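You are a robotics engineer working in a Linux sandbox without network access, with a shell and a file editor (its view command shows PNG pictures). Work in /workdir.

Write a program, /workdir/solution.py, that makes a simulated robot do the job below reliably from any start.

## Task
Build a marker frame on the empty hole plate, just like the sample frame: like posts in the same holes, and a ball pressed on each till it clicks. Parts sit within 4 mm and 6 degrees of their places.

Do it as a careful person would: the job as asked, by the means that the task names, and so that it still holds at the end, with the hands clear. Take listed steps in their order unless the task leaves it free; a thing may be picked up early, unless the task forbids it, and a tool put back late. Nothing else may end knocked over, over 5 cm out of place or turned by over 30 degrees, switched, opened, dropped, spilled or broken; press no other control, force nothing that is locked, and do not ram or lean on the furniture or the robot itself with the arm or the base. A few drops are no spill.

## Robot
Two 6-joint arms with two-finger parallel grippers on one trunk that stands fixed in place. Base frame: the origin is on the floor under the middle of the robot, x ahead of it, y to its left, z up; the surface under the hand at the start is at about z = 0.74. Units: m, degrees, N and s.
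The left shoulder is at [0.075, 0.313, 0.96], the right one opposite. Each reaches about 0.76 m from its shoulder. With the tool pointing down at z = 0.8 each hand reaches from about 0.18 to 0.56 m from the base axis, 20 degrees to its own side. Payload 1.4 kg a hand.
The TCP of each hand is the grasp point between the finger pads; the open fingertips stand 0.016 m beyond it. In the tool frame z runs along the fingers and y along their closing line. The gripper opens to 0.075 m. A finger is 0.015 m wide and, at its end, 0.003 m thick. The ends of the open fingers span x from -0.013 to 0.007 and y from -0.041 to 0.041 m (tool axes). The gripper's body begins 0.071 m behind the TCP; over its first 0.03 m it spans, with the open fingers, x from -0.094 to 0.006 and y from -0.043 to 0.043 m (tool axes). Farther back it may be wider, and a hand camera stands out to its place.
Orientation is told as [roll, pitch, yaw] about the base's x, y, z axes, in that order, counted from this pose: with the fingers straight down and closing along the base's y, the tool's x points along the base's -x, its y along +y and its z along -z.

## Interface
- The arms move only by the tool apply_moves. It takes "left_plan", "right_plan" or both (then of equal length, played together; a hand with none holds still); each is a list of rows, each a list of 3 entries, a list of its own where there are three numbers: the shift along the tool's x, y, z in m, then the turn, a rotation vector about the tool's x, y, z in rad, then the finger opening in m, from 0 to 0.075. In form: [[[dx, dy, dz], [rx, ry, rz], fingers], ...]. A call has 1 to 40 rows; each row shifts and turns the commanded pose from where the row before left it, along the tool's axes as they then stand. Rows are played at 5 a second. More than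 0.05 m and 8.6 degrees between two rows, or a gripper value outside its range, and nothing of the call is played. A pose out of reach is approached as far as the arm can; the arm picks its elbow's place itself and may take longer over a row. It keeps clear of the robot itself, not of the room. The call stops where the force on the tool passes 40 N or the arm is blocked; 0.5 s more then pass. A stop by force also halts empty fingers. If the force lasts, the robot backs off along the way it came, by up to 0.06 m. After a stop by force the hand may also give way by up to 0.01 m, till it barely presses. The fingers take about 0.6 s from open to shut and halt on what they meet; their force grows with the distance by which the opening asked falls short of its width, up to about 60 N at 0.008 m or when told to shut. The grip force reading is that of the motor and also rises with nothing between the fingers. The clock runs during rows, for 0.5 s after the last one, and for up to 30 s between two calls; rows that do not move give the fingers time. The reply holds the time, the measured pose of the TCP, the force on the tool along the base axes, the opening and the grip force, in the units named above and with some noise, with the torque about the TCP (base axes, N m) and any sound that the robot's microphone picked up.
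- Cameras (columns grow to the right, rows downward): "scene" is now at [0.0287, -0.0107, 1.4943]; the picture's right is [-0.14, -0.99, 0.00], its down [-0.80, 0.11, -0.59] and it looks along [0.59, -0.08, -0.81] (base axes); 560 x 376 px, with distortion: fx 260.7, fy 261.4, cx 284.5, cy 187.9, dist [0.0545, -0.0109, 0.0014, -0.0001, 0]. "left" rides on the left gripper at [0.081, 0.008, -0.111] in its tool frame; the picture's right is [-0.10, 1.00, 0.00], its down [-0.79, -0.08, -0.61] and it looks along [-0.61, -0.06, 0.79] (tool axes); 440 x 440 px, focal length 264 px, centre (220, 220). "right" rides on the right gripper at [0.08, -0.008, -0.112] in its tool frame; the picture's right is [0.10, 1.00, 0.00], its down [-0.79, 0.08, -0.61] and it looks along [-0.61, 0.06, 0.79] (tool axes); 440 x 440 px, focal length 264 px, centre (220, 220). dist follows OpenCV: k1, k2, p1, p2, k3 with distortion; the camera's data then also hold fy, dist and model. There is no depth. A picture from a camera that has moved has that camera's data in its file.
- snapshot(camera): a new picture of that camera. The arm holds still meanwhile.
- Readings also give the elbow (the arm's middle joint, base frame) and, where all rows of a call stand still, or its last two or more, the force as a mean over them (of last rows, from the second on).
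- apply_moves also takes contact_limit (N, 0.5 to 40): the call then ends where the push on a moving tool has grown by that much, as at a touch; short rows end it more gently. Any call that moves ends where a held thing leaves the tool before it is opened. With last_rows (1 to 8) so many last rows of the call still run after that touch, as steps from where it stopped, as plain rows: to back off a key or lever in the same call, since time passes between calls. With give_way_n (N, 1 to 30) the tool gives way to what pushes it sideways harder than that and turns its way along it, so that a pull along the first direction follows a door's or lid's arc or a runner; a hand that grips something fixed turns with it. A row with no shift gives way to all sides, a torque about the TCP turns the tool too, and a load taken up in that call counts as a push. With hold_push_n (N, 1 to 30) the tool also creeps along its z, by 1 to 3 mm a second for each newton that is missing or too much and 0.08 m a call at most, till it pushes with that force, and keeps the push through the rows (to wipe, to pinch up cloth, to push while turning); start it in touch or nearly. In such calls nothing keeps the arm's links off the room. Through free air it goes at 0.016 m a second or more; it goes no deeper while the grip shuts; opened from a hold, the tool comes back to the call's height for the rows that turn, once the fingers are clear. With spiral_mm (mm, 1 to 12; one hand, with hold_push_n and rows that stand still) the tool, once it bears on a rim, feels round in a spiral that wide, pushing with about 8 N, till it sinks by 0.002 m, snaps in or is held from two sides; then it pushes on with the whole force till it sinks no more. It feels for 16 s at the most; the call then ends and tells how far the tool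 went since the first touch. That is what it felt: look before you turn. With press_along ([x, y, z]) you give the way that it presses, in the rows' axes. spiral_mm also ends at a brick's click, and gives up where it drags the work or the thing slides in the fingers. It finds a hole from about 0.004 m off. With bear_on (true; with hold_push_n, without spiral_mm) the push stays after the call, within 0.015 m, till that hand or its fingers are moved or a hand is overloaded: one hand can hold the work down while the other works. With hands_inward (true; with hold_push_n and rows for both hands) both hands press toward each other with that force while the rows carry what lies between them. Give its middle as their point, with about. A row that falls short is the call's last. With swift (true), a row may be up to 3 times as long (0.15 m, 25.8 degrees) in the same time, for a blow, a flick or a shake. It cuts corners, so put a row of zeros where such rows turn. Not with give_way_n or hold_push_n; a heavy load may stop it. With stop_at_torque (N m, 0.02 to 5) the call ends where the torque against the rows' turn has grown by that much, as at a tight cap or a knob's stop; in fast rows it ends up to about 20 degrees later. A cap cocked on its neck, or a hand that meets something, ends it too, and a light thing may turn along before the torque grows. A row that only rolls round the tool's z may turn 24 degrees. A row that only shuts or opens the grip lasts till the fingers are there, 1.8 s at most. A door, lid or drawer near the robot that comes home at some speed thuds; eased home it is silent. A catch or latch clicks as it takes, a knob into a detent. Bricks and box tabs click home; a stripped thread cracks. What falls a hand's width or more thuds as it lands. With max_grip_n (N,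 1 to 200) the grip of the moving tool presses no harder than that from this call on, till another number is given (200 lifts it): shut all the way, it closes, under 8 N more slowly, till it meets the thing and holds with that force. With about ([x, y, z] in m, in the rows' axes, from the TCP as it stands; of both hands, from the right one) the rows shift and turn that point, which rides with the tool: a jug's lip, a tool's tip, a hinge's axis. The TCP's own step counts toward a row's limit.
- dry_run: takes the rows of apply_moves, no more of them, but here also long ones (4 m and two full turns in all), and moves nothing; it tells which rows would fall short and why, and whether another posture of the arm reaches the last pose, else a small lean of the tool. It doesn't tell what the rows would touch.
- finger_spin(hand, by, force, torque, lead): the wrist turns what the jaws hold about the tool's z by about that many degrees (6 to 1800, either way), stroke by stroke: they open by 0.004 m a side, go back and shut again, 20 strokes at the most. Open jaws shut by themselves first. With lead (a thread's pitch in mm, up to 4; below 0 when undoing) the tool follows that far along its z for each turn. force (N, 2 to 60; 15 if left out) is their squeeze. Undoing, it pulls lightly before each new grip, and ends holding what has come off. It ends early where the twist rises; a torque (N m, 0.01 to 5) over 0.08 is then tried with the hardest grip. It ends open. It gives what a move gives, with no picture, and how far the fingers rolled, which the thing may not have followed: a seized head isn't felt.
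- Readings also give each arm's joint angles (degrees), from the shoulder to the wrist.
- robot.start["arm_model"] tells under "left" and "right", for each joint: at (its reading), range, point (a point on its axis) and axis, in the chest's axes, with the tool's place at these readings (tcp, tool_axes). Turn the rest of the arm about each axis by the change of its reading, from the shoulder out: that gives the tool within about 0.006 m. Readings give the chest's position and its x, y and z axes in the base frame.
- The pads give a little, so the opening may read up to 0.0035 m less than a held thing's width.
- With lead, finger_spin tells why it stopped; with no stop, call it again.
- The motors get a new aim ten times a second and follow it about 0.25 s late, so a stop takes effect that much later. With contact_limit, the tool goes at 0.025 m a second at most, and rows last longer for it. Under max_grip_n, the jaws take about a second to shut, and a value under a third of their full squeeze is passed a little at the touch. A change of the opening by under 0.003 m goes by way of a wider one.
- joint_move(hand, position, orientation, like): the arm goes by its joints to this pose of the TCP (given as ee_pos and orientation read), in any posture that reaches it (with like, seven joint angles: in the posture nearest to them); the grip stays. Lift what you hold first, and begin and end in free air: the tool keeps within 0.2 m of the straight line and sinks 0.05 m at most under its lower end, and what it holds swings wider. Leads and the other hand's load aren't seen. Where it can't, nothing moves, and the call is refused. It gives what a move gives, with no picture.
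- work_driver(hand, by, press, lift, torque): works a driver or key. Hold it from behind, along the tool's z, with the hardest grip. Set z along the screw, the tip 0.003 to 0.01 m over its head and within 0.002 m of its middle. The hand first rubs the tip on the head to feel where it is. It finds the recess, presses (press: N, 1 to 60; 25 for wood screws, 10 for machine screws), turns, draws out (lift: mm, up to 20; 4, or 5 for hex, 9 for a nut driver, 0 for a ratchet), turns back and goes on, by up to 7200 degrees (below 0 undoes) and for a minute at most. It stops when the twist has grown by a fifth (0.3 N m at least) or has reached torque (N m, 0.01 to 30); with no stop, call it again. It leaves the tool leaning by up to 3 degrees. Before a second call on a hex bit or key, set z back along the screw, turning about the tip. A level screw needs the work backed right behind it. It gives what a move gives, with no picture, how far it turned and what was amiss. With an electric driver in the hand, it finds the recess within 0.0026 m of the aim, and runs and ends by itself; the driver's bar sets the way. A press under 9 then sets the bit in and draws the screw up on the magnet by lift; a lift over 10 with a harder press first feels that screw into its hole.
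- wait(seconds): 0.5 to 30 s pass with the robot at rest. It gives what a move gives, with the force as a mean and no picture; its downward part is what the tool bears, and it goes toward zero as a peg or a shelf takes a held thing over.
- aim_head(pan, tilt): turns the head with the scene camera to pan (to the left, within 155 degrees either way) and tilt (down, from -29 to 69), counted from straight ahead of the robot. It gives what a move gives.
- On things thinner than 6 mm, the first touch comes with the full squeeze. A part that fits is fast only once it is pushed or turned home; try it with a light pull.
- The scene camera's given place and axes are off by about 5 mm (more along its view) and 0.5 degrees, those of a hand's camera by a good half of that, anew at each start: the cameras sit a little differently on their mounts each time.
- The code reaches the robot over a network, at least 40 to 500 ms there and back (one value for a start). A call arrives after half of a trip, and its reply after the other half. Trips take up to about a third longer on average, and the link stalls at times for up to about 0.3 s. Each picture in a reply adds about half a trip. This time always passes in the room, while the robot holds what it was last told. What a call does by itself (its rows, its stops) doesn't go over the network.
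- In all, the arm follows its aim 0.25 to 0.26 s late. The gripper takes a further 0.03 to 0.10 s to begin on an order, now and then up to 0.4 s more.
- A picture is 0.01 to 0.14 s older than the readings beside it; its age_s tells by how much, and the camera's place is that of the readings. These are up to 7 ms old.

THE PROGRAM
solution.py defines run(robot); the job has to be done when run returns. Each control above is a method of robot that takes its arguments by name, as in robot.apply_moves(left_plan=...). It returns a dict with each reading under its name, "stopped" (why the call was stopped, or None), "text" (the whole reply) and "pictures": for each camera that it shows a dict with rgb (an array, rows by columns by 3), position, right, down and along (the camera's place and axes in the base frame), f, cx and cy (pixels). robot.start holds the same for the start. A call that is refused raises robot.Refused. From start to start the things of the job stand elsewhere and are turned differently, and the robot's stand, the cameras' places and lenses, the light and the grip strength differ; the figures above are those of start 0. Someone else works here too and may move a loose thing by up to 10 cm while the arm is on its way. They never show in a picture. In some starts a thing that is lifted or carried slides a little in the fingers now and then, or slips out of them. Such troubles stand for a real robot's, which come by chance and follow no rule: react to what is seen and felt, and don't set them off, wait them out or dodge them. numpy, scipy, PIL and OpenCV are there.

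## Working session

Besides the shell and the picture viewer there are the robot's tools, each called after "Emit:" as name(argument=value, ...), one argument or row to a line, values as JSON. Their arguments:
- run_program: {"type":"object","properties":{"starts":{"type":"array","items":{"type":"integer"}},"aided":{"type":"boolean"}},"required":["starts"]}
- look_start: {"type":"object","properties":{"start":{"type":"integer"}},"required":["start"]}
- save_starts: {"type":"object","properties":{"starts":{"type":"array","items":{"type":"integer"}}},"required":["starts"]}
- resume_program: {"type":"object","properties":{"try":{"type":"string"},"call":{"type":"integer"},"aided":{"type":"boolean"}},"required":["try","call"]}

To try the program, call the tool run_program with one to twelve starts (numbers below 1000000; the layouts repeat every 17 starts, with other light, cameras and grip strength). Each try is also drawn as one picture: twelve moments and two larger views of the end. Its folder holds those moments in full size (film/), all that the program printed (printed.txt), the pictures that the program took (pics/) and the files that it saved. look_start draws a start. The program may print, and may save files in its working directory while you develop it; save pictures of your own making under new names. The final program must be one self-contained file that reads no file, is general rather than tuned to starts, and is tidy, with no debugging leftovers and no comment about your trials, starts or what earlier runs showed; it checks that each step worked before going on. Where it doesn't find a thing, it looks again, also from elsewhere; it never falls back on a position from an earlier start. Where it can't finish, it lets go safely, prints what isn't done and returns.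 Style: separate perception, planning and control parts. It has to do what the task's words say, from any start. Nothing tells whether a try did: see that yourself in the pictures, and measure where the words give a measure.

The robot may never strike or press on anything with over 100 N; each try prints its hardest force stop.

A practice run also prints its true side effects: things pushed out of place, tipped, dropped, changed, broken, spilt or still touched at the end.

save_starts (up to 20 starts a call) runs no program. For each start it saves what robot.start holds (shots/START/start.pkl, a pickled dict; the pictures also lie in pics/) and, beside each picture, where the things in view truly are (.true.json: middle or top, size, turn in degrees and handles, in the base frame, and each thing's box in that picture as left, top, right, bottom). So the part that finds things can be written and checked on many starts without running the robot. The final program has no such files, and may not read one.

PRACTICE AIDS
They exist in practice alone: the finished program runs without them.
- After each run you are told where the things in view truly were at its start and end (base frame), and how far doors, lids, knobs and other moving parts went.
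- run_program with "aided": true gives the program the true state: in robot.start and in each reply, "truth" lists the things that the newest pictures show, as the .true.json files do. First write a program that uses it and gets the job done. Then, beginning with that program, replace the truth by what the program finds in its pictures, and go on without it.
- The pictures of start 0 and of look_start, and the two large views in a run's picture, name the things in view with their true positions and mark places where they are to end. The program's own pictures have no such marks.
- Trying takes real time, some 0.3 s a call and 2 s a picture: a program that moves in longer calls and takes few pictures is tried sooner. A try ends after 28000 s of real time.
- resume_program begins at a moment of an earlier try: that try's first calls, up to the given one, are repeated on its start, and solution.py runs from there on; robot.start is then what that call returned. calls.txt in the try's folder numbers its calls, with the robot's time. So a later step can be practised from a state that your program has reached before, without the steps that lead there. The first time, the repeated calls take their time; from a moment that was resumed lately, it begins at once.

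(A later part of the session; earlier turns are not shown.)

```bash
cd /workdir; sed -n 1,400p src/p2_see.py
```

```text
# =============================================================================
# Perception: pictures
# =============================================================================

TABLE_COLOUR = np.array([0.85, 1.0, 0.86])   # under white light, green set to 1


def table_colour(rgb):
    """The table's colour in a picture: that of its greenest large area."""
    smooth = cv2.blur(rgb.astype(np.float32), (5, 5))
    r, g, b = np.moveaxis(smooth, -1, 0)
    greenness = g / (r + b + 1) * (g > 60)
    return np.median(smooth[np.abs(greenness - np.percentile(greenness, 92)) < 0.015], axis=0)


def camera_pose(picture):
    axes = np.stack([picture["right"], picture["down"], picture["along"]], 1)
    return Pose(Rotation.from_matrix(axes).as_matrix(), np.array(picture["position"], float))


def sample(image, pixels, outside=0.0):
    """Interpolated values of an image at any array of (column, row) places."""
    flat = np.nan_to_num(pixels.reshape(-1, 2), nan=-9).astype(np.float32)
    width = 1024
    padded = np.zeros((-(-max(len(flat), 1) // width) * width, 2), np.float32)
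    padded[:len(flat)] = flat
    values = cv2.remap(image, padded.reshape(-1, width, 2), None, cv2.INTER_LINEAR,
                       borderMode=cv2.BORDER_CONSTANT, borderValue=(outside,) * 3)
    return values.reshape(len(padded), -1)[:len(flat)].reshape(pixels.shape[:-1] + image.shape[2:])


class View:
    """A white-balanced picture with its camera, and the hand if that is in it."""

    def __init__(self, picture, camera, table, tool=None, opening=None):
        self.camera, self.tool, self.opening = camera, tool, opening
        self.focal = np.array([picture["f"], picture.get("fy", picture["f"])])
        self.centre = np.array([picture["cx"], picture["cy"]]) - 0.5
        self.distortion = np.array(picture.get("dist", np.zeros(5)), float)
        self.rgb = (picture["rgb"] * (TABLE_COLOUR / table)).astype(np.float32)
        self.size = np.array(self.rgb.shape[1::-1])

    @property
    def eye(self):
        return self.camera.pos

    def project(self, points):
        local = (points - self.eye) @ self.camera.rot
        flat = local[..., :2] / np.maximum(local[..., 2:], 1e-3)
        if self.distortion.any():
            k1, k2, p1, p2, k3 = self.distortion
            x, y = flat[..., 0], flat[..., 1]
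            r2 = np.minimum(x * x + y * y, 4.0)
            radial = 1 + r2 * (k1 + r2 * (k2 + r2 * k3))
            flat = np.stack([x * radial + 2 * p1 * x * y + p2 * (r2 + 2 * x * x),
                             y * radial + 2 * p2 * x * y + p1 * (r2 + 2 * y * y)], -1)
        return flat * self.focal + self.centre

    def rays(self, pixels):
        flat = ((pixels - self.centre) / self.focal).reshape(-1, 1, 2)
        flat = cv2.undistortPoints(flat, np.eye(3), self.distortion).reshape(pixels.shape)
        return unit(np.concatenate([flat, np.ones_like(flat[..., :1])], -1)) @ self.camera.rot.T

    def at_height(self, points, z):
        """Where the lines of sight through these points come to height z."""
        rays = points - self.eye
        return self.eye + rays * ((z - self.eye[Z]) / np.minimum(rays[..., Z], -1e-4))[..., None]

    def shows(self, points, margin=1.5 * MM):
        """Whether points are in the picture and not behind the hand."""
        pixels = self.project(points)
        shown = np.all((pixels > 3) & (pixels < self.size - 4), axis=-1)
        if self.tool is not None:
            to_tool = self.tool.inverse()
            eye = to_tool.place(self.eye)
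            rays = to_tool.place(points) - eye
            depths = np.minimum(np.arange(0.06, 0.175, 0.0025), norm(rays)[..., None])
            along = eye + unit(rays)[..., None, :] * depths[..., None]
            shown &= ~inside_hand(along, self.opening, margin).any(-1)
        return shown

    @cached_property
    def likeness(self):
        """For each colour that matters, how much every pixel looks like it (0 to 1)."""
        r, g, b = np.moveaxis(self.rgb, -1, 0)
        light = (r + g + b) / 3
        hue = (g - b) / np.maximum(r - b, 0.05)
        scale = np.maximum(light, 0.3)
        warmth, greenness = (r - b) / scale, (g - (r + b) / 2) / scale
        maps = {
            "red": ramp((r - g) / scale, 0.05, 0.4) * ramp(hue, 0.55, 0.35) * ramp(r, 1.15, 0.95),
            "orange": ramp(r - b, 0.4, 0.8) * ramp(hue, 0.2, 0.3) * ramp(hue, 0.65, 0.55),
            "yellow": ramp(warmth, 0.35, 0.65) * ramp(hue, 0.48, 0.6) * ramp(light, 0.12, 0.25),
            "blue": ramp(-warmth, 0.12, 0.5),
            "beige": ramp(warmth, 0.07, 0.13) * ramp(greenness, 0.1, 0.06) * ramp(light, 0.7, 0.95),
            "pale": ramp(greenness, 0.125, 0.06) * ramp(np.abs(warmth), 0.15, 0.08)
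            * ramp(light, 0.45, 0.65),
            "green": ramp(greenness, 0.07, 0.12) * ramp(np.abs(warmth), 0.3, 0.15)
            * ramp(light, 0.3, 0.45),
            "dark": ramp(self.rgb.max(-1), 0.6, 0.35),
        }
        return {name: image.astype(np.float32) for name, image in maps.items()}

    @cached_property
    def contrast(self):
        """Linear colour mixes, in which an edge of that colour keeps its exact place."""
        r, g, b = np.moveaxis(self.rgb, -1, 0)
        light = (r + g + b) / 3
        return {"red": r - g, "yellow": (r + g) / 2 - b, "blue": b - r, "dark": -light,
                "white": self.rgb.min(-1),
                "any": np.stack([light, r + b - 2 * g, 1.2 * (r - b)], -1)}


class Chart:
    """A picture redrawn on a level plane, as if seen from straight above."""

    def __init__(self, view, low, high, cell, z):
        self.low, self.cell = np.array(low[:2]), cell
        xs, ys = np.meshgrid(np.arange(low[X], high[X], cell), np.arange(low[Y], high[Y], cell))
        self.points = np.stack([xs, ys, np.full_like(xs, z)], -1)
        self.pixels = view.project(self.points)
        step = 1 if view.tool is None else 4
        shown = view.shows(self.points[::step, ::step], 3 * MM).astype(np.float32)
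        self.shown = cv2.resize(shown, xs.shape[::-1], interpolation=cv2.INTER_LINEAR)

    def draw(self, image):
        return sample(image, self.pixels)

    def read(self, drawing, points):
        return sample(drawing, (points[..., :2] - self.low) / self.cell)

    def offsets(self, reach):
        """The (x, y) places of the cells of a square filter."""
        steps = spread(reach, self.cell)
        return np.stack(np.meshgrid(steps, steps), -1)


def contrast_filter(inside, outside):
    return (inside / inside.sum() - outside / outside.sum()).astype(np.float32)


# =============================================================================
# Perception: plates, holders and clutter
# =============================================================================

def find_rectangles(chart, drawing, half, count, least):
    """Level poses (yaw up to a half turn) of the best matching rectangles."""
    offsets = chart.offsets(norm(half) + 12 * MM)
    yaws = np.arange(0, 180, 3) * DEG
    scores = []
    for yaw in yaws:
        beyond = np.max(np.abs(offsets @ turn_about(Z, yaw)[:2, :2]) - half, axis=-1)
        kernel = contrast_filter((beyond < 0) & (beyond > -20 * MM), (beyond > 0) & (beyond < 10 * MM))
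        scores.append(cv2.filter2D(drawing, -1, kernel))
    best, yaw_index = np.max(scores, axis=0), np.argmax(scores, axis=0)
    found = []
    while len(found) < count and best.max() > least:
        cell = np.unravel_index(best.argmax(), best.shape)
        found.append(level_pose(*chart.points[cell], yaws[yaw_index[cell]]))
        best[norm(chart.points - chart.points[cell]) < 1.8 * half.min()] = 0
    return found


def ring_response(view, chart):
    distance = norm(chart.offsets(13 * MM))
    kernel = contrast_filter(np.abs(distance - RING_RADIUS) < 1.3 * MM,
                             (distance < 4 * MM) | (np.abs(distance - 11.5 * MM) < 1.3 * MM))
    return cv2.filter2D(chart.draw(view.contrast["white"]), -1, kernel) * chart.shown


def search_plate(view, guess, reach, swing):
    """The level pose near the guess that best explains rings, outline and corner mark.

    Returns it with its score and, for each hole, the nearest ring and its strength.
    """
    span = reach + 0.15
    chart = Chart(view, guess.pos - span, guess.pos + span, 1.5 * MM, PLATE_Z)
    rings = ring_response(view, chart)
    rings = np.clip(rings / max(np.percentile(rings, 99.95), 0.05), 0, 1).astype(np.float32)
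    soft_rings = cv2.GaussianBlur(cv2.dilate(rings, np.ones((5, 5))), (0, 0), 1.5)
    mark = cv2.GaussianBlur(chart.draw(view.likeness["orange"]), (0, 0), 3)
    dark = (chart.draw(view.likeness["dark"]) - 0.5) * chart.shown

    steps = grid_of(spread(reach, 3 * MM), spread(reach, 3 * MM), spread(swing, 1.5 * DEG))
    poses = level_pose(guess.pos[X] + steps[:, 0], guess.pos[Y] + steps[:, 1], PLATE_Z,
                       guess.yaw + steps[:, 2])
    border = np.array([[x, y, 0] for x in (-1, -0.5, 0, 0.5, 1) for y in (-1, -0.33, 0.33, 1)
                       if 1 in (abs(x), abs(y))])
    inner = PLATE_MIDDLE + border * [*(PLATE_HALF - 6 * MM), 0]
    scores = (chart.read(soft_rings, poses.place_all(HOLES)).sum(-1)
              + 4 * chart.read(mark, poses.place(CORNER_MARK))
              + 8 * chart.read(dark, poses.place_all(inner)).mean(-1))
    pose = poses[scores.argmax()]

    around = np.pad(grid_of(*[spread(7 * MM, 0.5 * MM)] * 2), ((0, 0), (0, 1)))
    places = pose.place(HOLES)[:, None] + around
    strength = chart.read(rings, places)
    return pose, scores.max(), places[np.arange(len(HOLES)), strength.argmax(1)], strength.max(1)


def nudged(pose, change):
    return Pose(turn(change[3:]) @ pose.rot, pose.pos + change[:3])


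@dataclass(frozen=True)
class PlateSight:
    """A plate as one picture shows it, with the covariance of (shift, turn)."""
    pose: Pose
    covariance: np.ndarray
    rings: int


def track_plate(view, guess, least_rings):
    """Fit the plate's full pose to its white rings, from a guess a few mm off."""
    doubt = np.repeat([6 * MM, 1 * DEG], 3)
    spokes = np.tile(heading(np.arange(20) * 18 * DEG), (len(HOLES), 1))
    hole_of = np.repeat(np.arange(len(HOLES)), 20)
    on_ring = HOLES[hole_of] + spokes * RING_RADIUS
    shown = view.shows(guess.place(on_ring), 2.5 * MM)
    change = np.zeros(6)
    for reach in (4.5 * MM, 3.2 * MM, 2.6 * MM):
        pose = nudged(guess, change * doubt)
        steps = np.linspace(-reach, reach, 25)
        profile = sample(view.contrast["white"], view.project(
            pose.place(on_ring[:, None] + spokes[:, None] * steps[:, None])))
        floor = np.maximum(profile[:, :3].min(1), profile[:, -3:].min(1))
        height = profile.max(1) - floor
        good = shown & (floor < 0.65) & (height > 0.2)
        if good.sum() < 20:
            return None
        weight = np.clip(profile - (floor + 0.4 * height)[:, None], 0, None)[good]
        ridge = on_ring[good] + spokes[good] * (weight @ steps / weight.sum(1))[:, None]
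        seen = view.project(pose.place(ridge))
        tangent = view.project(pose.place(ridge + np.cross(UP, spokes[good]) * 1e-4)) - seen
        normal = unit(tangent[:, ::-1] * [1, -1])

        def misfit(values):
            pixels = view.project(nudged(guess, values * doubt).place(on_ring[good]))
            return np.concatenate([dot(pixels - seen, normal) / 0.25, values])

        fit = least_squares(misfit, change, loss="soft_l1")
        change = fit.x
    agreeing = np.bincount(hole_of[good][np.abs(fit.fun[:-6]) < 2], minlength=len(HOLES))
    rings = int(np.sum(agreeing >= 8))
    if rings < least_rings or agreeing.sum() < 0.7 * good.sum():
        return None
    covariance = np.linalg.inv(fit.jac.T @ fit.jac) * np.outer(doubt, doubt)
    return PlateSight(nudged(guess, change * doubt), covariance, rings)


def locate_plate(view, guess, least_rings):
    """The plate's pose in a hand camera's picture, when the guess may be far off."""
    pose, score, rings, strength = search_plate(view, guess, 30 * MM, 9 * DEG)
    clear = strength > 0.35
    if clear.sum() < 4 or score < 5:
        return None
    doubt = np.repeat([15 * MM, 4 * DEG], 3)
    seen = view.project(rings[clear])

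    def misfit(values):
        pixels = view.project(nudged(pose, values * doubt).place(HOLES[clear]))
        return np.concatenate([(pixels - seen).ravel() / 0.7, values])

    change = least_squares(misfit, np.zeros(6), loss="soft_l1").x
    return track_plate(view, nudged(pose, change * doubt), least_rings)


def find_plates(view):
    """Rough poses of the hole plates in the head camera's picture, the clearest first."""
    chart = Chart(view, *WORK_AREA, 4 * MM, (TABLE_Z + PLATE_Z) / 2)
    found = []
    for middle in find_rectangles(chart, chart.draw(view.likeness["dark"]), PLATE_HALF, 4, 0.35):
        tries = []
        for yaw in (middle.yaw, middle.yaw + np.pi):
            pos = middle.pos - turn_about(Z, yaw) @ PLATE_MIDDLE
            tries.append(search_plate(view, level_pose(*pos, yaw), 12 * MM, 6 * DEG)[:2])
        found.append(max(tries, key=lambda result: result[1]))
    return [pose for pose, score in sorted(found, key=lambda result: -result[1]) if score > 8][:2]


def find_holders(view):
    """The poses of the holders' tops.  The one with dark holes is the thicker."""
    chart = Chart(view, *WORK_AREA, 3 * MM, PEG_HOLDER_Z)
    around = grid_of(*[spread(8 * MM, 2 * MM)] * 2, [0])
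    holders = []
    for pose in find_rectangles(chart, chart.draw(view.likeness["beige"]), HOLDER_HALF, 2, 0.45):
        light = sample(view.contrast["white"], view.project(pose.place(HOLDER_NESTS[:, None] + around)))
        holed = np.median(light.min(1)) < 0.75 * np.median(light)
        note(None, "holder", pose.pos, np.median(light.min(1)) / np.median(light))  # dbg
        holders.append(Pose(pose.rot, view.at_height(pose.pos, HOLE_HOLDER_Z if holed else PEG_HOLDER_Z)))
    return holders


def find_bulky_things(view):
    """Large coloured patches, as (pose of the highest that their top may be, half size)."""
    chart = Chart(view, WORK_AREA[0], WORK_AREA[1] + [0.3, 0.4], 3 * MM, TABLE_Z)
    found = []
    for colour in ("red", "yellow", "blue"):
        mask = (chart.draw(view.likeness[colour]) > 0.2).astype(np.uint8)
        mask = cv2.morphologyEx(mask, cv2.MORPH_CLOSE, np.ones((5, 5)))
        mask = cv2.morphologyEx(mask, cv2.MORPH_OPEN, np.ones((9, 9)))
        for contour in cv2.findContours(mask, cv2.RETR_EXTERNAL, cv2.CHAIN_APPROX_SIMPLE)[0]:
            middle, size, angle = cv2.minAreaRect(contour)
            half = np.array(size) * chart.cell / 2
            if half.prod() > (20 * MM) ** 2:
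                height = np.clip(3 * half.min() - 70 * MM, 5 * MM, 0.4)
                place = chart.low + np.array(middle) * chart.cell
                found.append((level_pose(*place, TABLE_Z + height, angle * DEG), half))
    return found


# =============================================================================
# Perception: posts, balls and fingertips
# =============================================================================

BEVEL = 0.4 * MM        # how much its rounded rims shorten a post's outline
COLOUR_FRINGE = 0.7     # pixels by which colour fades out inside an outline


def silhouette_scores(view, kind, middles, axes, likeness):
    """For many placements of a part: its colour within the outline, less that round it."""
    rays = unit(middles - view.eye)
    slant = dot(axes, rays)[:, None]
    lengthwise = unit(axes - rays * slant + 1e-6)
    crosswise = np.cross(rays, lengthwise) * kind.radius
    if kind is BALL:
        half_length = kind.radius
        circle = heading(np.arange(10) * 36 * DEG)[:, :2]
        inside, outside = np.vstack([0.3 * circle[::2], 0.75 * circle]), 1.35 * circle
    else:
        half_length = kind.body / 2 * np.sqrt(1 - slant ** 2) + kind.radius * np.abs(slant)
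        inside = grid_of(np.linspace(-0.8, 0.8, 6), [-0.55, 0, 0.55])
        outside = np.vstack([grid_of([-0.5, 0, 0.5], [-1.6, 1.6]), grid_of([-1.25, 1.25], [-0.4, 0.4])])

    def mean_at(pattern):
        points = (middles[:, None] + (lengthwise * half_length)[:, None] * pattern[:, :1]
                  + crosswise[:, None] * pattern[:, 1:])
        return sample(likeness, view.project(points)).mean(1)

    return mean_at(inside) - 0.6 * mean_at(outside)


def spot_part(view, kind, seed, reach, step, support, likeness):
    """The best scoring way for a part to stand or lie near the line of sight through seed."""
    if kind is BALL:
        ways = [(UP, BALL.below)]
    else:
        ways = [(UP, None)] + [(axis, kind.radius) for axis in heading(np.arange(0, 180, 12) * DEG)]
    shifts = np.pad(grid_of(*[spread(reach, step)] * 2), ((0, 0), (0, 1)))
    best = (-1.0, None)
    for axis, lift in ways:
        z = support(view.at_height(seed, PLATE_Z + kind.body / 2))
        z = max(z, TABLE_Z + kind.below) + kind.body / 2 if lift is None else z + lift
        middles = view.at_height(seed, z) + shifts
        scores = silhouette_scores(view, kind, middles, np.broadcast_to(axis, middles.shape), likeness)
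        score = scores.max() + (0.1 if axis is UP and kind is not BALL else 0.0)
        if score > best[0]:
            best = (score, Part(kind, middles[scores.argmax()] - axis * kind.body / 2, axis))
    return best


def paint_out(view, likeness, part, grow):
    """Remove a part's outline from a colour map, so that it is not found again."""
    ends = view.project(np.array([part.origin, part.at(part.kind.body)]))
    depth = dot(part.middle - view.eye, view.camera.rot[:, Z])
    width = 2 * part.kind.radius * view.focal[0] / max(depth, 0.05) + 2 * grow
    start, end = (tuple(int(v) for v in np.clip(np.round(16 * p), -1e5, 1e5)) for p in ends)
    cv2.line(likeness, start, end, 0.0, int(np.ceil(width)), cv2.LINE_8, 4)


def spot_parts(view, kind, support, known):
    """All that looks like a part of this kind, with scores, other than those known."""
    likeness = view.likeness[kind.colour].copy()
    for part in known:
        if part.kind is kind:
            paint_out(view, likeness, part, 1.5)
    chart = Chart(view, *WORK_AREA, 2 * MM, PLATE_Z + kind.body / 2)
    blur = 0.6 * kind.radius / chart.cell
    untried = chart.shown.copy()
    found = []
    for _ in range(40):
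        drawing = chart.draw(likeness)
        blobs = (cv2.GaussianBlur(drawing, (0, 0), blur)
                 - cv2.GaussianBlur(drawing, (0, 0), 3 * blur)) * untried
        if blobs.max() < 0.17:
            break
        seed = chart.points[np.unravel_index(blobs.argmax(), blobs.shape)]
        score, part = spot_part(view, kind, seed, 8 * MM + kind.body / 2, 1.5 * MM, support, likeness)
        untried[norm(chart.points - seed) < 2 * kind.radius] = 0
        if score > 0.45:
            found.append((score, part))
            paint_out(view, likeness, part, 1.5)
    return found


def arc(centre, radius, toward, sideways, angles):
    """Points and tangents of a circle, the angles counted from the direction toward."""
    cos, sin = np.cos(angles)[:, None], np.sin(angles)[:, None]
    return centre + radius * (cos * toward + sin * sideways), cos * sideways - sin * toward
```

```bash
cd /workdir; sed -n 400,760p src/p2_see.py
```

```text
def cylinder_outline(eye, part, low, high, radius):
    """The two sides of a cylinder on the part's axis, and a maker of arcs round it."""
    offset = eye - part.origin
    level = offset - dot(offset, part.axis) * part.axis
    toward = unit(level + 1e-9)
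    sideways = np.cross(part.axis, toward)
    edge = np.arccos(min(radius / norm(level), 0.9))
    heights = np.linspace(low + 2 * MM, high - 2 * MM, 4 + int((high - low) / (8 * MM)))
    feet = arc(part.origin, radius, toward, sideways, np.array([-edge, edge]))[0]
    points = (feet[:, None] + heights[:, None] * part.axis).reshape(-1, 3)

    def rim(height, far, angles, rim_radius=radius):
        return arc(part.at(height), rim_radius, -toward if far else toward, sideways,
                   np.array(angles) * DEG)

    return (points, np.broadcast_to(part.axis, points.shape)), rim


def outline(eye, part, viewpoint):
    """The edges of a part as (contrast, points, tangents, a point on their bright side).

    Which edges there are follows from viewpoint, the eye's height along the part's axis.
    """
    kind = part.kind
    whole, flanks = np.linspace(-65, 65, 11), [-70, -56, -42, 42, 56, 70]
    if kind is BALL:
        ray = part.origin - eye
        shrink = kind.radius / norm(ray)
        limb = arc(part.origin - unit(ray) * kind.radius * shrink,
                   kind.radius * np.sqrt(1 - shrink ** 2), *across(unit(ray)),
                   np.arange(40) * 9 * DEG)
        neck = -np.sqrt(kind.radius ** 2 - SOCKET_RADIUS ** 2)
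        sides, rim = cylinder_outline(eye, part, -kind.below, neck, SOCKET_RADIUS)
        inner = part.at((neck - kind.below) / 2)
        return [("any", *limb, part.origin), ("dark", *sides, inner),
                ("dark", *rim(-kind.below, viewpoint < -kind.below, whole), inner),
                ("dark", *rim(neck, False, whole[2:-2]), part.at(-2 * kind.below))]
    sides, rim = cylinder_outline(eye, part, 0, kind.body, kind.radius)
    over, under = viewpoint > kind.body, viewpoint < 0
    pieces = [(*sides, part.middle),
              (*rim(BEVEL, under, flanks if under else whole), part.middle),
              (*rim(kind.body - BEVEL, over, flanks if over else whole), part.middle)]
    return [(kind.colour, *piece) for piece in pieces]


def clear_of_itself(eye, part, contrast, points):
    """Whether points of a ball's outline are not hidden by its own sphere or socket."""
    if part.kind is not BALL:
        return np.ones(len(points), bool)
    offsets = points - part.origin
    if contrast == "any":
        return angle_between(offsets, -part.axis) > 44 * DEG
    rays = unit(points - eye)
    behind = dot(offsets, rays)
    return (behind < -1 * MM) | (norm(offsets - rays * behind[:, None]) > BALL.radius + 1.2 * MM)


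def find_edges(view, contrast, pixels, normals, reach):
    """Along each normal: how far off the strongest fitting edge lies, and if there is one."""
    steps = spread(reach + 1.5, 0.25)
    profile = sample(view.contrast[contrast], pixels[:, None] + normals[:, None] * steps[:, None])
    fall = profile[:, :-4] - profile[:, 4:]
    energy = norm(fall) if contrast == "any" else np.maximum(fall, 0)
    steps = steps[2:-2]
    peak = np.argmax(energy * np.exp(-0.5 * (steps / (reach + 0.5)) ** 2) * (np.abs(steps) <= reach), 1)
    strength = energy[np.arange(len(peak)), peak]
    weight = (np.clip(energy - 0.5 * strength[:, None], 0, None) + 1e-9) \
        * (np.abs(steps - steps[peak][:, None]) <= 1.5)
    found = strength > (0.035 if contrast == "any" else 0.07)
    if contrast == "dark":
        within = pixels + normals * (steps[peak][:, None] - 2)
        found &= sample(view.likeness["dark"], within) > 0.6
    return weight @ steps / weight.sum(1), found


@dataclass(frozen=True)
class Doubt:
    """How far a guess may be off: across, sideways and along its axis, and in two leans."""
    shift: tuple
    lean: tuple


def fit_part(view, guess, doubt, sideways=None, start=None, reaches=(4, 2.5, 1.5)):
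    """Fit a part's outline to the picture.  Returns it and the share of edges that agree."""
    sideways = across(guess.axis)[0] if sideways is None else sideways
    forth = unit(np.cross(sideways, guess.axis))
    frame = np.array([forth, np.cross(guess.axis, forth), guess.axis])
    shift, lean = np.array(doubt.shift), np.array(doubt.lean)
    viewpoint = dot(view.eye - guess.origin, guess.axis)

    def placed(values):
        return Part(guess.kind, guess.origin + (values[:3] * shift) @ frame,
                    unit(guess.axis + (values[3:5] * lean) @ frame[:2]))

    values = np.zeros(6)
    if start is not None:
        values[:3] = frame @ (start.origin - guess.origin) / shift
        values[3:5] = frame[:2] @ start.axis / max(dot(start.axis, guess.axis), 0.3) / lean
    for reach in reaches:
        part = placed(values)
        seen, normals, usable, found = [], [], [], []
        for contrast, points, tangents, inner in outline(view.eye, part, viewpoint):
            pixels = view.project(points)
            normal = unit((view.project(points + 1e-4 * tangents) - pixels)[:, ::-1] * [1, -1])
            normal *= np.sign(dot(normal, pixels - view.project(inner)))[:, None]
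            offset, there = find_edges(view, contrast, pixels, normal, reach)
            seen.append(pixels + normal * offset[:, None])
            normals.append(normal)
            found.append(there)
            shown = view.shows(points, 1.2 * MM) & clear_of_itself(view.eye, part, contrast, points)
            usable.append(shown & (there | (contrast != "dark")))
        seen, normals, usable, found = map(np.concatenate, (seen, normals, usable, found))
        good = usable & found
        if good.sum() < 6:
            return guess, 0.0

        def gaps(trial):
            points = np.vstack([piece[1] for piece in outline(view.eye, placed(trial), viewpoint)])
            fringe = 0.15 * trial[5] if guess.kind is BALL else COLOUR_FRINGE + 0.3 * trial[5]
            return dot(view.project(points[good]) - seen[good], normals[good]) - fringe

        def misfit(trial):
            gap = gaps(trial)
            softened = gap / (1 + (gap / (0.35 * reach)) ** 2) ** 0.4
            return np.concatenate([softened / (0.2 * np.sqrt(good.sum() / 8)), trial])

        values = least_squares(misfit, values, diff_step=None, method="lm").x
    return placed(values), np.sum(np.abs(gaps(values)) < 0.7) / usable.sum()


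def measure_resting(view, part):
    """Refine a part that stands or lies at a known height; also tells how well it fits."""
    if part.upright:
        fitted, agreement = fit_part(view, part, Doubt((4 * MM, 4 * MM, 3 * MM), (0.1 * DEG, 0.1 * DEG)))
    else:
        fitted, agreement = fit_part(view, part, Doubt((3 * MM, 4 * MM, 4 * MM), (0.1 * DEG, 8 * DEG)),
                                     unit(np.cross(UP, part.axis)))
    return replace(fitted, origin=view.at_height(fitted.origin, part.origin[Z])), agreement


def pinpoint(far_eye, far_point, near_eye, near_point):
    """The point on the near line of sight that best suits the far one and the height given."""
    far_ray, near_ray = unit(far_point - far_eye), unit(near_point - near_eye)
    slopes = np.r_[np.cross(far_ray, near_ray) / (0.7 * MM), near_ray[Z] / (0.9 * MM)]
    misses = np.r_[np.cross(far_ray, far_point - near_point) / (0.7 * MM), 0]
    return near_point + near_ray * (slopes @ misses) / (slopes @ slopes)


def socket_axis(view, middle, plates):
    """A ball's axis, from where its black socket shows."""
    ray = unit(middle - view.eye)
    first, second = across(ray)
    offsets = grid_of(*[spread(23 * MM, 1 * MM)] * 2)
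    points = middle + offsets @ np.array([first, second])
    known = view.shows(points)
    on_ball = norm(offsets) < BALL.radius
    for plate in plates:
        for z in (TABLE_Z, PLATE_Z):
            known &= on_ball | ~covers(plate_middle(plate), PLATE_HALF, view.at_height(points, z), 3 * MM)
    evidence = (sample(view.likeness["dark"], view.project(points)) - 0.5) * known

    tilt, yaw = grid_of(np.array([30, 45, 60, 73, 85, 100, 120, 145, 170]), np.arange(0, 360, 6)).T * DEG
    tilt, yaw = np.r_[0, tilt], np.r_[0, yaw]
    axes = heading(yaw) * np.sin(tilt)[:, None] + UP * np.cos(tilt)[:, None]
    pointing = -axes @ np.array([first, second]).T
    sine, cosine = norm(pointing)[:, None], (axes @ ray)[:, None]
    along = unit(pointing) @ offsets.T
    aside = (unit(pointing)[:, ::-1] * [1, -1]) @ offsets.T
    bulge = np.abs(cosine) * np.sqrt(np.maximum(SOCKET_RADIUS ** 2 - aside ** 2, 0))
    socket = ((np.abs(aside) < SOCKET_RADIUS) & (along > 10 * MM * sine - bulge)
              & (along < BALL.below * sine + bulge) & (~on_ball | (cosine > 0)))
    scores = socket @ evidence + 30 * (tilt == 0) + 22 * np.isclose(tilt, LYING_BALL_TILT)
    return axes[scores.argmax()]


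def stud_end_first(view, post):
    """Turn a lying post's axis so that it runs from the broad foot to the thin stud."""
    def stub_width(end, outward):
        sideways = unit(np.cross(outward, end - view.eye))
        along, aside = np.meshgrid(np.linspace(7, 14, 8) * MM, spread(9 * MM, 0.5 * MM))
        points = end + along[..., None] * outward + aside[..., None] * sideways
        colours = sample(view.contrast["any"], view.project(points))
        ground = np.linspace(colours[:3].mean(0), colours[-3:].mean(0), len(colours))
        return np.mean(np.minimum(norm(colours - ground), 0.15) * (np.abs(aside) < 4.5 * MM))

    top = post.at(post.kind.body)
    if stub_width(post.origin, -post.axis) >= stub_width(top, post.axis):
        return post
    return Part(post.kind, top, -post.axis)


def study_part(view, guess, support, plates):
    """Find a part near a guess in a hand camera's picture, and how it stands or lies."""
    kind = guess.kind
    score, part = spot_part(view, kind, guess.middle, 14 * MM, 0.7 * MM, support, view.likeness[kind.colour])
    if score < 0.45:
        return None
    if kind is BALL:
        axis = socket_axis(view, part.origin, plates)
        if axis[Z] < 1:
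            part = Part(BALL, view.at_height(part.origin, part.tip[Z] + BALL.radius), axis)
    elif not part.upright:
        part = stud_end_first(view, part)
    part, agreement = measure_resting(view, part)
    note(None, "study", score, agreement, part)  # dbg
    return part if agreement > 0.35 else None


def colour_cover(view, part):
    """The share of a post's body or a ball that shows its colour; NaN if it is hidden."""
    ray = unit(part.middle - view.eye)
    sideways = unit(np.cross(part.axis, ray)) * part.kind.radius
    lengthwise = np.cross(ray, sideways) if part.kind is BALL else part.axis * part.kind.body / 2
    pattern = grid_of(np.linspace(-0.7, 0.7, 7), [-0.4, 0, 0.4])
    points = part.middle + pattern @ np.array([lengthwise, sideways])
    shown = view.shows(points)
    if shown.mean() < 0.6:
        return np.nan
    return sample(view.likeness[part.kind.colour], view.project(points[shown])).mean()


def read_pattern(view, plate):
    """The kind of post in each hole of a finished frame."""
    pattern = {}
    for hole in range(len(HOLES)):
        scores = [colour_cover(view, seated(kind, plate, hole))
                  * colour_cover(view, seated(BALL, plate, hole, kind)) for kind in POSTS]
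        if np.nan_to_num(scores).max() > 0.12:
            pattern[hole] = POSTS[np.nanargmax(scores)]
    return pattern


def find_loose_parts(view, support, known, plates, clutter):
    """The posts and balls that stand or lie about on the table, other than those known."""
    ground = view.likeness["green"] + view.likeness["beige"]
    ring = heading(np.arange(16) * 22.5 * DEG) * 24 * MM
    marks = np.array([plate.place(CORNER_MARK) for plate in plates])
    parts = []
    for kind in (*POSTS, BALL):
        for score, part in spot_parts(view, kind, support, known):
            behind = view.at_height(part.middle, TABLE_Z)
            on_plate = any(covers(plate_middle(plate), PLATE_HALF, point)
                           for plate in plates for point in (behind, part.middle))
            if (score > (0.55 if kind is BALL else 0.45)
                    and (on_plate or sample(ground, view.project(part.middle + ring)).mean() > 0.3)
                    and norm(marks - view.at_height(part.middle, PLATE_Z)).min() > 13 * MM
                    and not any(covers(pose, half, behind, 4 * MM) for pose, half in clutter)):
                parts.append(part)
    return parts


def find_fingertip(view, sign):
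    """The pixel of one fingertip in front of the plain table, or None."""
    tip = FINGER_TIP * [1, sign, 1] + [0, sign * view.opening / 2, 0]
    expected, root = view.project(view.tool.place(np.array([tip, tip + np.array([-5.5, 3 * sign, -20]) * MM])))
    forth = unit(expected - root)
    aside = forth[::-1] * [-1, 1]
    along, side = np.arange(-32, 24, 0.25), np.arange(-22, 22, 0.25)
    patch = sample(view.rgb, expected + along[:, None, None] * forth + side[:, None] * aside)[..., 1]
    finger, table = np.percentile(patch, 3), np.median(patch[-40:])
    labels = cv2.connectedComponents((patch < (finger + table) / 2).astype(np.uint8))[1]
    if table < 0.6 or not labels[0].any():
        return None
    rows, columns = np.nonzero(labels == np.bincount(labels[0][labels[0] > 0]).argmax())
    end = rows > rows.max() - 12
    if not 140 < end.sum() < 330 or rows.max() > len(along) - 16:
        return None
    return (expected + forth * (along[0] + 0.25 * (rows[end].mean() + 5))
            + aside * (side[0] + 0.25 * columns[end].mean()))


def camera_shift(view):
    """How far a hand's camera sits from its given place (tool frame), by the fingertips."""
    pixels = [find_fingertip(view, sign) for sign in (-1, 1)]
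    if any(pixel is None for pixel in pixels):
        return None
    rays = view.rays(np.array(pixels)) @ view.tool.rot
    span = np.array([0, view.opening + 2 * FINGER_TIP[Y], 0])
    depths = np.linalg.lstsq(np.stack([-rays[0], rays[1]], 1), span, rcond=None)[0]
    tips = rays * depths[:, None]
    shift = FINGER_TIP * [1, 0, 1] - tips.mean(0) - view.tool.inverse().place(view.eye)
    return shift if norm(tips[1] - tips[0] - span) < 1 * MM and norm(shift) < 14 * MM else None


# =============================================================================
# Perception: the arms' true poses
# =============================================================================

class Calibration:
    """A Kalman filter over both arms' errors and the plate's place, fed by plate sights."""
    SIGHT_NOISE = np.diag(np.repeat([0.6 * MM, 0.12 * DEG], 3) ** 2)

    def __init__(self):
        size = len(ArmModel.SPREAD)
        self.slots = {side: slice(i * size, (i + 1) * size) for i, side in enumerate(SIDES.values())}
        self.state = np.concatenate([ArmModel.typical(side).values for side in self.slots] + [np.zeros(3)])
        self.covariance = np.diag(np.concatenate([ArmModel.SPREAD] * 2 + [np.ones(3)]) ** 2)
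        self.models = {}
        self._publish()

    def _publish(self):
        self.models = {side: ArmModel(side, self.state[slot].copy()) for side, slot in self.slots.items()}

    @staticmethod
    def _plate_of(state):
        return level_pose(state[-3], state[-2], PLATE_Z, state[-1])

    @property
    def plate(self):
        return self._plate_of(self.state)

    def place_plate(self, pose, shift=10 * MM, swing=1.5 * DEG):
        """Start afresh from a rough pose of the plate."""
        self.state[-3:] = pose.pos[X], pose.pos[Y], pose.yaw
        self.covariance[-3:, :] = self.covariance[:, -3:] = 0
        self.loosen_plate(shift, swing)

    def loosen_plate(self, shift, swing):
        self.covariance[-3:, -3:] += np.diag([shift, shift, swing]) ** 2

    def learn(self, side, q, tool, sight):
        """Take in a sight of the plate, made with joints q while the tool was thought at tool."""
        plate_in_tool = tool.inverse() @ sight.pose

        def misfit(state):
            seen = ArmModel(side, state[self.slots[side]]).pose(q) @ plate_in_tool
            plate = self._plate_of(state)
            return np.concatenate([seen.pos - plate.pos, turn_vector(seen.rot @ plate.rot.T)])

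        def slopes(state):
            here = misfit(state)
            return here, np.array([misfit(state + step) - here for step in 1e-6 * np.eye(len(state))]).T / 1e-6

        noise = sight.covariance + self.SIGHT_NOISE
        error, slope = slopes(self.state)
        if error @ np.linalg.solve(slope @ self.covariance @ slope.T + noise, error) > 30:
            self.loosen_plate(30 * MM, 10 * DEG)
        state = self.state
        for _ in range(2):
            gain = self.covariance @ slope.T @ np.linalg.inv(slope @ self.covariance @ slope.T + noise)
            state = self.state - gain @ (error + slope @ (self.state - state))
            error, slope = slopes(state)
        keep = np.eye(len(state)) - gain @ slope
        self.covariance = keep @ self.covariance @ keep.T + gain @ noise @ gain.T
        self.state = state
        self._publish()
```

```bash
cd /workdir; cat src/p3_plan.py src/p3b_choice.py
```

```text
# =============================================================================
# Planning: what is where, and room for the hand
# =============================================================================

@dataclass(frozen=True, eq=False)
class Block:
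    """Something in the way: a rounded rectangle, from the floor up to its pose."""
    pose: Pose
    half: np.ndarray
    radius: float = 0.0

    @classmethod
    def around(cls, part):
        radius = part.kind.radius
        low, high = part.at(radius - part.kind.below), part.at(part.kind.above - radius)
        middle, run = (low + high) / 2, high - low
        pose = level_pose(*middle[:2], max(low[Z], high[Z]) + radius, np.arctan2(run[Y], run[X]))
        return cls(pose, np.array([norm(run[:2]) / 2, 0]), radius)

    def gaps(self, points):
        local = (points - self.pose.pos) @ self.pose.rot
        x, y = np.abs(local[..., X]) - self.half[X], np.abs(local[..., Y]) - self.half[Y]
        beside = np.hypot(np.maximum(x, 0), np.maximum(y, 0)) - self.radius
        above = local[..., Z]
        return np.where(np.minimum(beside, above) > 0, np.hypot(beside, above), np.maximum(beside, above))


TABLE = Block(level_pose(0.57, 0, TABLE_Z, 0), np.array([0.5, 0.7]))
BACK_WALL = Block(level_pose(1.45, 0, 2, 0), np.array([0.5, 1.0]))


def least_gaps(blocks, poses, points):
    """For each pose and block, how near these points of the tool come to it."""
    placed = poses.place_all(points)
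    reach = norm(points).max() + 0.05
    gaps = [block.gaps(placed).min(-1) if block.gaps(poses.pos).min() < reach
            else np.full(poses.pos.shape[:-1], 0.05) for block in blocks]
    return np.stack(gaps, -1)


@lru_cache
def hand_points(opening):
    """Points on the skin of the fingers, the gripper's body and its camera."""
    half = []
    for z in np.array([16, 8, 1, -6, -16, -26, -37, -48, -60]) * MM:
        far, thickness = np.interp(z, FINGER_Z, FINGER_FAR_X), np.interp(z, FINGER_Z, FINGER_THICKNESS)
        xs = np.linspace(far, FINGER_NEAR_X, 2 + int((FINGER_NEAR_X - far) / (14 * MM)))
        half.append(grid_of(xs, opening / 2 + np.array([0, thickness]), [z]))
    half.append(grid_of(np.linspace(-94, 6, 7), [8, 26, 44], [-71]) * MM)
    half.append(grid_of([-94, 6], [8, 26, 44], [-90, -115, -145]) * MM)
    half.append(grid_of([30, 50], [8], [-135]) * MM)
    half.append(grid_of([62, 81, 100], [9, 27], [-130, -105]) * MM)
    half = np.vstack(half)
    return np.vstack([half, half * [1, -1, 1]])


def part_points(part):
    """Points on the skin of a part."""
    first, second = across(part.axis)
    ring = np.array([first, second, -first, -second]) * part.kind.radius
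    heights = np.linspace(-part.kind.below, part.kind.body, 5)
    return (part.origin + heights[:, None, None] * part.axis + ring).reshape(-1, 3)


@dataclass(frozen=True)
class Slot:
    """One part of the frame: a post in a hole, or the ball on that post."""
    kind: Kind
    hole: int
    post: Kind

    def __str__(self):
        return f"{self.kind.name} at {HOLE_NAMES[self.hole]}"

    def on(self, plate):
        return seated(self.kind, plate, self.hole, self.post)

    @property
    def base(self):
        return Slot(self.post, self.hole, self.post)


@dataclass(frozen=True)
class Layout:
    """Where everything on the table is."""
    plate: Pose
    sample: Pose
    slots: tuple
    filled: frozenset = frozenset()
    loose: tuple = ()
    holders: tuple = ()
    clutter: tuple = ()

    @property
    def plates(self):
        return self.plate, self.sample

    @property
    def missing(self):
        return [slot for slot in self.slots if slot not in self.filled]

    def mounted(self, but=None):
        return ([slot.on(self.sample) for slot in self.slots]
                + [slot.on(self.plate) for slot in self.filled if slot != but])

    def slabs(self):
        return ([Block(plate_middle(plate), PLATE_HALF) for plate in self.plates]
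                + [Block(holder, HOLDER_HALF) for holder in self.holders])

    def blocks(self, but=None):
        """Everything that is in the way, but for one loose part or filled slot."""
        parts = [part for part in self.loose if part is not but] + self.mounted(but)
        return [TABLE, BACK_WALL, *self.slabs(), *(Block(*patch) for patch in self.clutter),
                *map(Block.around, parts)]

    def support(self, point):
        """The height of what a part at this place rests on."""
        return max([TABLE_Z] + [slab.pose.pos[Z] for slab in self.slabs() if covers(slab.pose, slab.half, point)])


# =============================================================================
# Planning: grips and stances
# =============================================================================

SPINS = np.arange(0, 360, 10) * DEG
CAMERA_IN_TOOL = np.array([81, 0, -111]) * MM
LOOK_LIFT = 75 * MM
IMPOSSIBLE = 1000.0


def pick_opening(kind):
    return 2 * kind.radius + 20 * MM


def grip_on(kind, tilt, lying, skew=0.0):
    """A part in the tool frame, held so that the tool leans by tilt when it is upright."""
    axis = np.array([-np.sin(tilt) * np.cos(skew), np.sin(skew), -np.cos(tilt) * np.cos(skew)])
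    if kind is BALL:
        return Part(kind, np.array([1.5, 0, 8.5] if lying else [-1, 0, 4]) * MM, axis)
    pad = np.array([3.5, 0, 13] if lying else [2, 0, 10]) * MM
    inset = 6 * MM if lying else min(kind.body / 2 - 1 * MM, 16 * MM)
    return Part(kind, pad - axis * (kind.body - inset), axis)


@lru_cache
def grips_for(kind, lying):
    if not lying:
        return [grip_on(kind, tilt * DEG, False) for tilt in (*range(-10, 35, 5), *range(33, 61, 3))]
    skews = (0, -25, 25, -50, 50) if kind is BALL else (0,)
    return [grip_on(kind, tilt * DEG, True, skew * DEG)
            for skew in skews for tilt in range(-120, 131, 20 if skew else 10)]


def tilt_of(grip):
    return np.arctan2(-grip.axis[X], -grip.axis[Z])


def tool_poses(grip, part, spins):
    """The tool poses that put the gripped part where part is, at these spins about its axis."""
    upright = tool_rotation(tilt_of(grip), 0.0)
    upright = turn_between(upright @ grip.axis, UP) @ upright
    rot = turn_between(UP, part.axis) @ turn_about(Z, spins) @ upright
    return Pose(rot, part.origin - rot @ grip.origin)


@dataclass(frozen=True)
class Stance:
    cost: float
    spin: float


def best_stance(model, grip, part, blocks, spins=SPINS):
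    """The spin about a part's axis that gives the hand most ease, room and sight."""
    poses = tool_poses(grip, part, spins)
    q = model.joints(poses)
    possible = in_range(q) & in_range(model.joints(poses.shifted(LOOK_LIFT * UP)), 3 * DEG)
    possible &= poses.rot[:, Z, Z] < -0.4
    if not possible.any():
        return Stance(IMPOSSIBLE, 0.0)
    poses, q, spins = poses[possible], q[possible], spins[possible]
    gaps = least_gaps(blocks, poses, hand_points(pick_opening(part.kind)))
    wanted = np.array([18 * MM if block.radius else 10 * MM for block in blocks])
    crowding = np.sum((np.maximum(wanted - gaps, 0) / (5 * MM)) ** 2, -1)
    crowding[np.any(gaps < wanted / 7, -1)] = IMPOSSIBLE
    sight_lines = np.linspace([grip.tip, grip.origin], [CAMERA_IN_TOOL] * 2, 14)[2:].reshape(-1, 3)
    parts = [block for block in blocks if block.radius] or [BACK_WALL]
    hidden = 2 * ramp(least_gaps(parts, poses, sight_lines).min(-1), 9 * MM, 2 * MM)
    strain = ((q[:, 5] / (80 * DEG)) ** 2 + ((q[:, 4] - np.pi / 2) / (45 * DEG)) ** 2
              + 1.5 * ramp(q[:, 2], 55 * DEG, 34 * DEG) + 30 * poses.rot[:, Z, Y] ** 2)
    costs = crowding + hidden + strain
    return Stance(min(costs.min(), IMPOSSIBLE), spins[costs.argmin()])


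def nearest_pose(grip, part, tool):
    """The tool pose that puts the gripped part where part is, turning least from tool."""
    rot = turn_between(tool.rot @ grip.axis, part.axis) @ tool.rot
    return Pose(rot, part.origin - rot @ grip.origin)


def level_grip(grip, part, tool):
    """The same for a lying part, with the turn about the upright alone."""
    axis = tool.rot @ grip.axis
    rot = turn_about(Z, np.arctan2(np.cross(axis, part.axis)[Z], dot(axis[:2], part.axis[:2]))) @ tool.rot
    return Pose(rot, part.origin - rot @ grip.origin)


# =============================================================================
# Planning: paths
# =============================================================================

ROW_STEP, ROW_TURN = 22 * MM, 5 * DEG


def straight(start, end, step=ROW_STEP):
    """Poses on the straight way from start to end, without start."""
    swing = turn_vector(end.rot @ start.rot.T)
    count = int(np.ceil(max(norm(end.pos - start.pos) / step, norm(swing) / ROW_TURN, 1)))
    shares = np.linspace(0, 1, count + 1)[1:, None]
    return Pose(turn(shares * swing) @ start.rot, start.pos + shares * (end.pos - start.pos))


def sweep(model, start, end):
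    """Joint angles on the way from one pose to another, slowing toward the end."""
    first, last = model.joints(start), model.joints(end)
    rows = max(norm(end.pos - start.pos) / ROW_STEP, np.abs(last - first).max() / ROW_TURN)
    shares = np.linspace(0, 1, int(1.15 * rows) + 3)[1:, None]
    return first + (1 - (1 - shares) ** 1.5) * (last - first)


def route(model, start, end, blocks, points):
    """Joint angles that rise, cross and sink from start to end, as low as leaves room."""
    best = (-np.inf, None)
    for level in np.arange(min(start.pos[Z], end.pos[Z]), 1.0, 10 * MM):
        first, last = (pose.shifted(max(level - pose.pos[Z], 0) * UP) for pose in (start, end))
        crossing = sweep(model, first, last)
        path = [model.joints(straight(start, first))] if level > start.pos[Z] else []
        path += [crossing] + ([model.joints(straight(last, end, 15 * MM))] if level > end.pos[Z] else [])
        path = np.vstack(path)
        if not in_range(path, 6 * DEG).all():
            continue
        halfway = (crossing + np.vstack([model.joints(first), crossing[:-1]])) / 2
        gap = least_gaps(blocks, model.pose(np.vstack([crossing, halfway])), points).min()
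        if gap > best[0]:
            best = (gap, path)
        if gap > 22 * MM:
            break
    return best[1]


def park_pose(side):
    """Where a hand hides nothing from the head camera."""
    return Pose(tool_rotation(0.0, 20 * DEG * side), np.array([0.27, 0.42 * side, 0.96]))


def search_poses(side):
    """Poses from which a hand's camera sweeps its half of the table."""
    return [Pose(tool_rotation(tilt * DEG, side * yaw * DEG), np.array([x, side * y, 0.95]))
            for x, y, tilt, yaw in ((0.26, 0.36, -15, 10), (0.26, 0.24, -15, -40), (0.32, 0.08, -10, -25),
                                    (0.46, 0.12, 10, -25), (0.46, 0.3, 10, 0))]


def viewing_postures(model, plate, blocks, count):
    """Joint angles, as unlike each other as may be, from which the camera sees the plate."""
    tilt, swing, distance, aside = grid_of(np.array([0, 15, 30]) * DEG, spread(50 * DEG, 25 * DEG),
                                           [0.24, 0.29, 0.34], spread(20 * DEG, 20 * DEG)).T
    yaw = bearing(model.side, plate.pos) + swing
    slant = np.minimum(tilt + 18 * DEG, 45 * DEG)
    eye = plate.pos + distance[:, None] * (np.cos(slant)[:, None] * UP
                                           - np.sin(slant)[:, None] * heading(yaw + aside))
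    rot = tool_rotation(tilt, yaw)
    poses = Pose(rot, eye - rot @ CAMERA_IN_TOOL)
    q = model.joints(poses)
    usable = in_range(q) & (least_gaps(blocks, poses, hand_points(FULL_OPENING)).min(-1) > 30 * MM)
    usable &= poses.pos[:, X] > 0.25
    q = q[usable]
    if not len(q):
        return q
    traits = q * [3, 1.5, 1, 1.5, 1.5, 1]
    chosen = [norm(traits - traits.mean(0)).argmin()]
    while len(chosen) < min(count, len(q)):
        chosen.append(norm(traits[:, None] - traits[chosen]).min(1).argmax())
    return q[chosen[:1] + sorted(chosen[1:], key=lambda index: q[index, 5])]
# =============================================================================
# Planning: which part goes next, and where
# =============================================================================

RELAY_COST = 14.0
EASY_REACH = 0.69
LONGEST_PULL = 42 * MM


@dataclass(frozen=True, eq=False)
class Move:
    """A part, how an arm grips it, and the slot that it is meant for.

    A move that is not direct only puts the part down where it can be gripped better.
    """
    cost: float
    side: int
    part: Part
    grip: Part
    spin: float
    slot: Slot
    direct: bool


@dataclass(frozen=True, eq=False)
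class Trouble:
    """A place where a step has failed, and with which arm and grip."""
    place: np.ndarray
    side: int
    grip: Part


def wariness(troubles, side, grip, part):
    """The cost of trying again what has failed; another grip or arm costs less."""
    return sum(9 + (trouble.side == side) * (3 + 6 * (angle_between(trouble.grip.axis, grip.axis) < 11 * DEG))
               for trouble in troubles if norm(trouble.place - part.origin) < 15 * MM)


def can_stand_up(grip):
    """Whether the hand keeps clear of the table when it holds the lying part upright."""
    return -42 * DEG < tilt_of(grip) < 52 * DEG and abs(grip.axis[Y]) < 0.2


def relay_cost(grip, part):
    if part.upright or can_stand_up(grip):
        return RELAY_COST + (tilt_of(grip) / (45 * DEG)) ** 2
    return 2 * RELAY_COST + 25 * grip.axis[Y] ** 2


def mount_stance(model, grip, slot, layout):
    """Mounting is surest with the camera looking down on the plate at a slant."""
    stance = best_stance(model, grip, slot.on(layout.plate), layout.blocks(slot.base))
    tilt = tilt_of(grip) / DEG
    return replace(stance, cost=stance.cost + ((tilt - 12) / 18) ** 2 + 2 * max(tilt - 48, 0))


def choose_move(models, layout, slots, troubles):
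    """The next move toward filling these slots, or None if no part for them can be gripped.

    Parts are shared out among the slots first.  Then goes the part that is easy
    to take and whose slot would be hardest to reach once the others are filled.
    """
    @lru_cache(maxsize=None)
    def picks(part):
        blocks = layout.blocks(part)
        return [(side, grip, best_stance(model, grip, part, blocks))
                for side, model in models.items() for grip in grips_for(part.kind, not part.upright)]

    @lru_cache(maxsize=None)
    def mounting(side, grip, slot):
        return (mount_stance(models[side], grip, slot, layout).cost
                + wariness(troubles, side, grip, slot.on(layout.plate)))

    def best_move(part, slot):
        easiest = min(mounting(side, grip, slot) for side in models for grip in grips_for(slot.kind, False))
        moves = []
        for side, grip, stance in picks(part):
            relay = direct = relay_cost(grip, part) + easiest
            if stance.cost < IMPOSSIBLE and (part.upright or part.kind is not BALL):
                direct = min(mounting(side, grip, slot), relay)
            cost = stance.cost + wariness(troubles, side, grip, part) + direct
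            moves.append(Move(cost, side, part, grip, stance.spin, slot, direct < relay))
        return min(moves, key=lambda move: move.cost)

    chosen = []
    for kind in (*POSTS, BALL):
        table = [[best_move(part, slot) for slot in slots if slot.kind is kind]
                 for part in layout.loose if part.kind is kind]
        if table:
            pairs = zip(*linear_sum_assignment([[move.cost for move in row] for row in table]))
            chosen += [table[row][column] for row, column in pairs]

    def urgency(move):
        if not move.direct:
            return -0.3 * move.cost
        crowded = replace(layout, filled=layout.filled | set(slots) - {move.slot})
        now, later = (mount_stance(models[move.side], move.grip, move.slot, state).cost
                      for state in (layout, crowded))
        return min(later - now, 30) - 0.3 * (move.cost - now)

    return max((move for move in chosen if move.cost < IMPOSSIBLE), key=urgency, default=None)


def free_places(layout, count):
    """Well spaced places on the table with much room, in easy reach of both arms."""
    places = grid_of(np.arange(0.26, 0.66, 0.02), spread(0.4, 0.02), [TABLE_Z])
    room = np.min([block.gaps(places) for block in layout.blocks() if block is not TABLE], axis=0)
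    merit = np.minimum(room, 70 * MM) - 0.1 * norm(places - [0.38, 0, TABLE_Z])
    chosen = []
    for place in places[np.argsort(-merit)]:
        if len(chosen) < count and all(norm(place - other) > 70 * MM for other in chosen):
            chosen.append(place)
    return chosen


def ways_to_rest(kind, place):
    """A part standing at a place on the table, then lying there in many directions."""
    tilt = LYING_BALL_TILT if kind is BALL else 90 * DEG
    axes = heading(np.arange(0, 360, 30) * DEG) * np.sin(tilt) + UP * np.cos(tilt)
    return ([Part(kind, place + kind.below * UP)]
            + [Part(kind, place + kind.radius * UP - axis * kind.body / 2, axis) for axis in axes])


def choose_spot(models, side, held, layout, slot):
    """How to put the held part down so that it is easiest to go on from there: (part, spin)."""
    blocks = layout.blocks()
    options = {False: [], True: []}    # for a standing and a lying part: (cost to go on, model, grip)
    for model in models.values():
        options[False] += [(mount_stance(model, grip, slot, layout).cost, model, grip)
                           for grip in grips_for(held.kind, False)]
        options[True] += [(RELAY_COST + (tilt_of(grip) / (45 * DEG)) ** 2, model, grip)
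                          for grip in grips_for(held.kind, True) if can_stand_up(grip)]
    easiest = sorted(options[False], key=lambda option: option[0])[:8]
    options = {False: [(cost - easiest[0][0], *rest) for cost, *rest in easiest], True: options[True]}

    best = (3 * IMPOSSIBLE, None, None)
    parts = [part for place in free_places(layout, 14) for part in ways_to_rest(held.kind, place)]
    for part in sorted(parts, key=lambda part: not part.upright):
        if not part.upright and best[0] < RELAY_COST:
            break
        stance = best_stance(models[side], held, part, blocks)
        if stance.cost < min(best[0], IMPOSSIBLE):
            cost = stance.cost + min(later + best_stance(model, grip, part, blocks).cost
                                     for later, model, grip in options[not part.upright])
            best = min(best, (cost, part, stance.spin), key=lambda option: option[0])
    return best[1:]


def choose_pull(layout):
    """A short free shift of the plate, if that is needed to bring all holes within reach."""
    def farthest(shift):
        places = layout.plate.place(HOLES[[slot.hole for slot in layout.missing]]) + shift
        return np.min([norm((places - shoulder_of(side))[:, :2]) for side in SIDES.values()], axis=0).max()

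    if farthest(0.0) < EASY_REACH:
        return None
    corners = grid_of(np.linspace(-1, 1, 21), np.linspace(-1, 1, 15), [0]) * [*PLATE_HALF, 0] - 15 * MM * UP
    footprint = plate_middle(layout.plate).place(corners)
    others = replace(layout, plate=layout.sample, filled=frozenset()).blocks()[1:]
    shifts = [length * heading(angle) for length in np.linspace(0.4, 1, 4) * LONGEST_PULL
              for angle in np.arange(120, 241, 15) * DEG]
    free = [shift for shift in shifts if min(block.gaps(footprint + shift).min() for block in others) > 6 * MM]
    return min(free, key=farthest, default=None)


def pulls_straight(layout, slot, shift):
    """Whether a pull at this slot's post shifts the plate without turning it much."""
    return norm(np.cross(slot.on(layout.plate).origin - plate_middle(layout.plate).pos, unit(shift))) < 40 * MM
```

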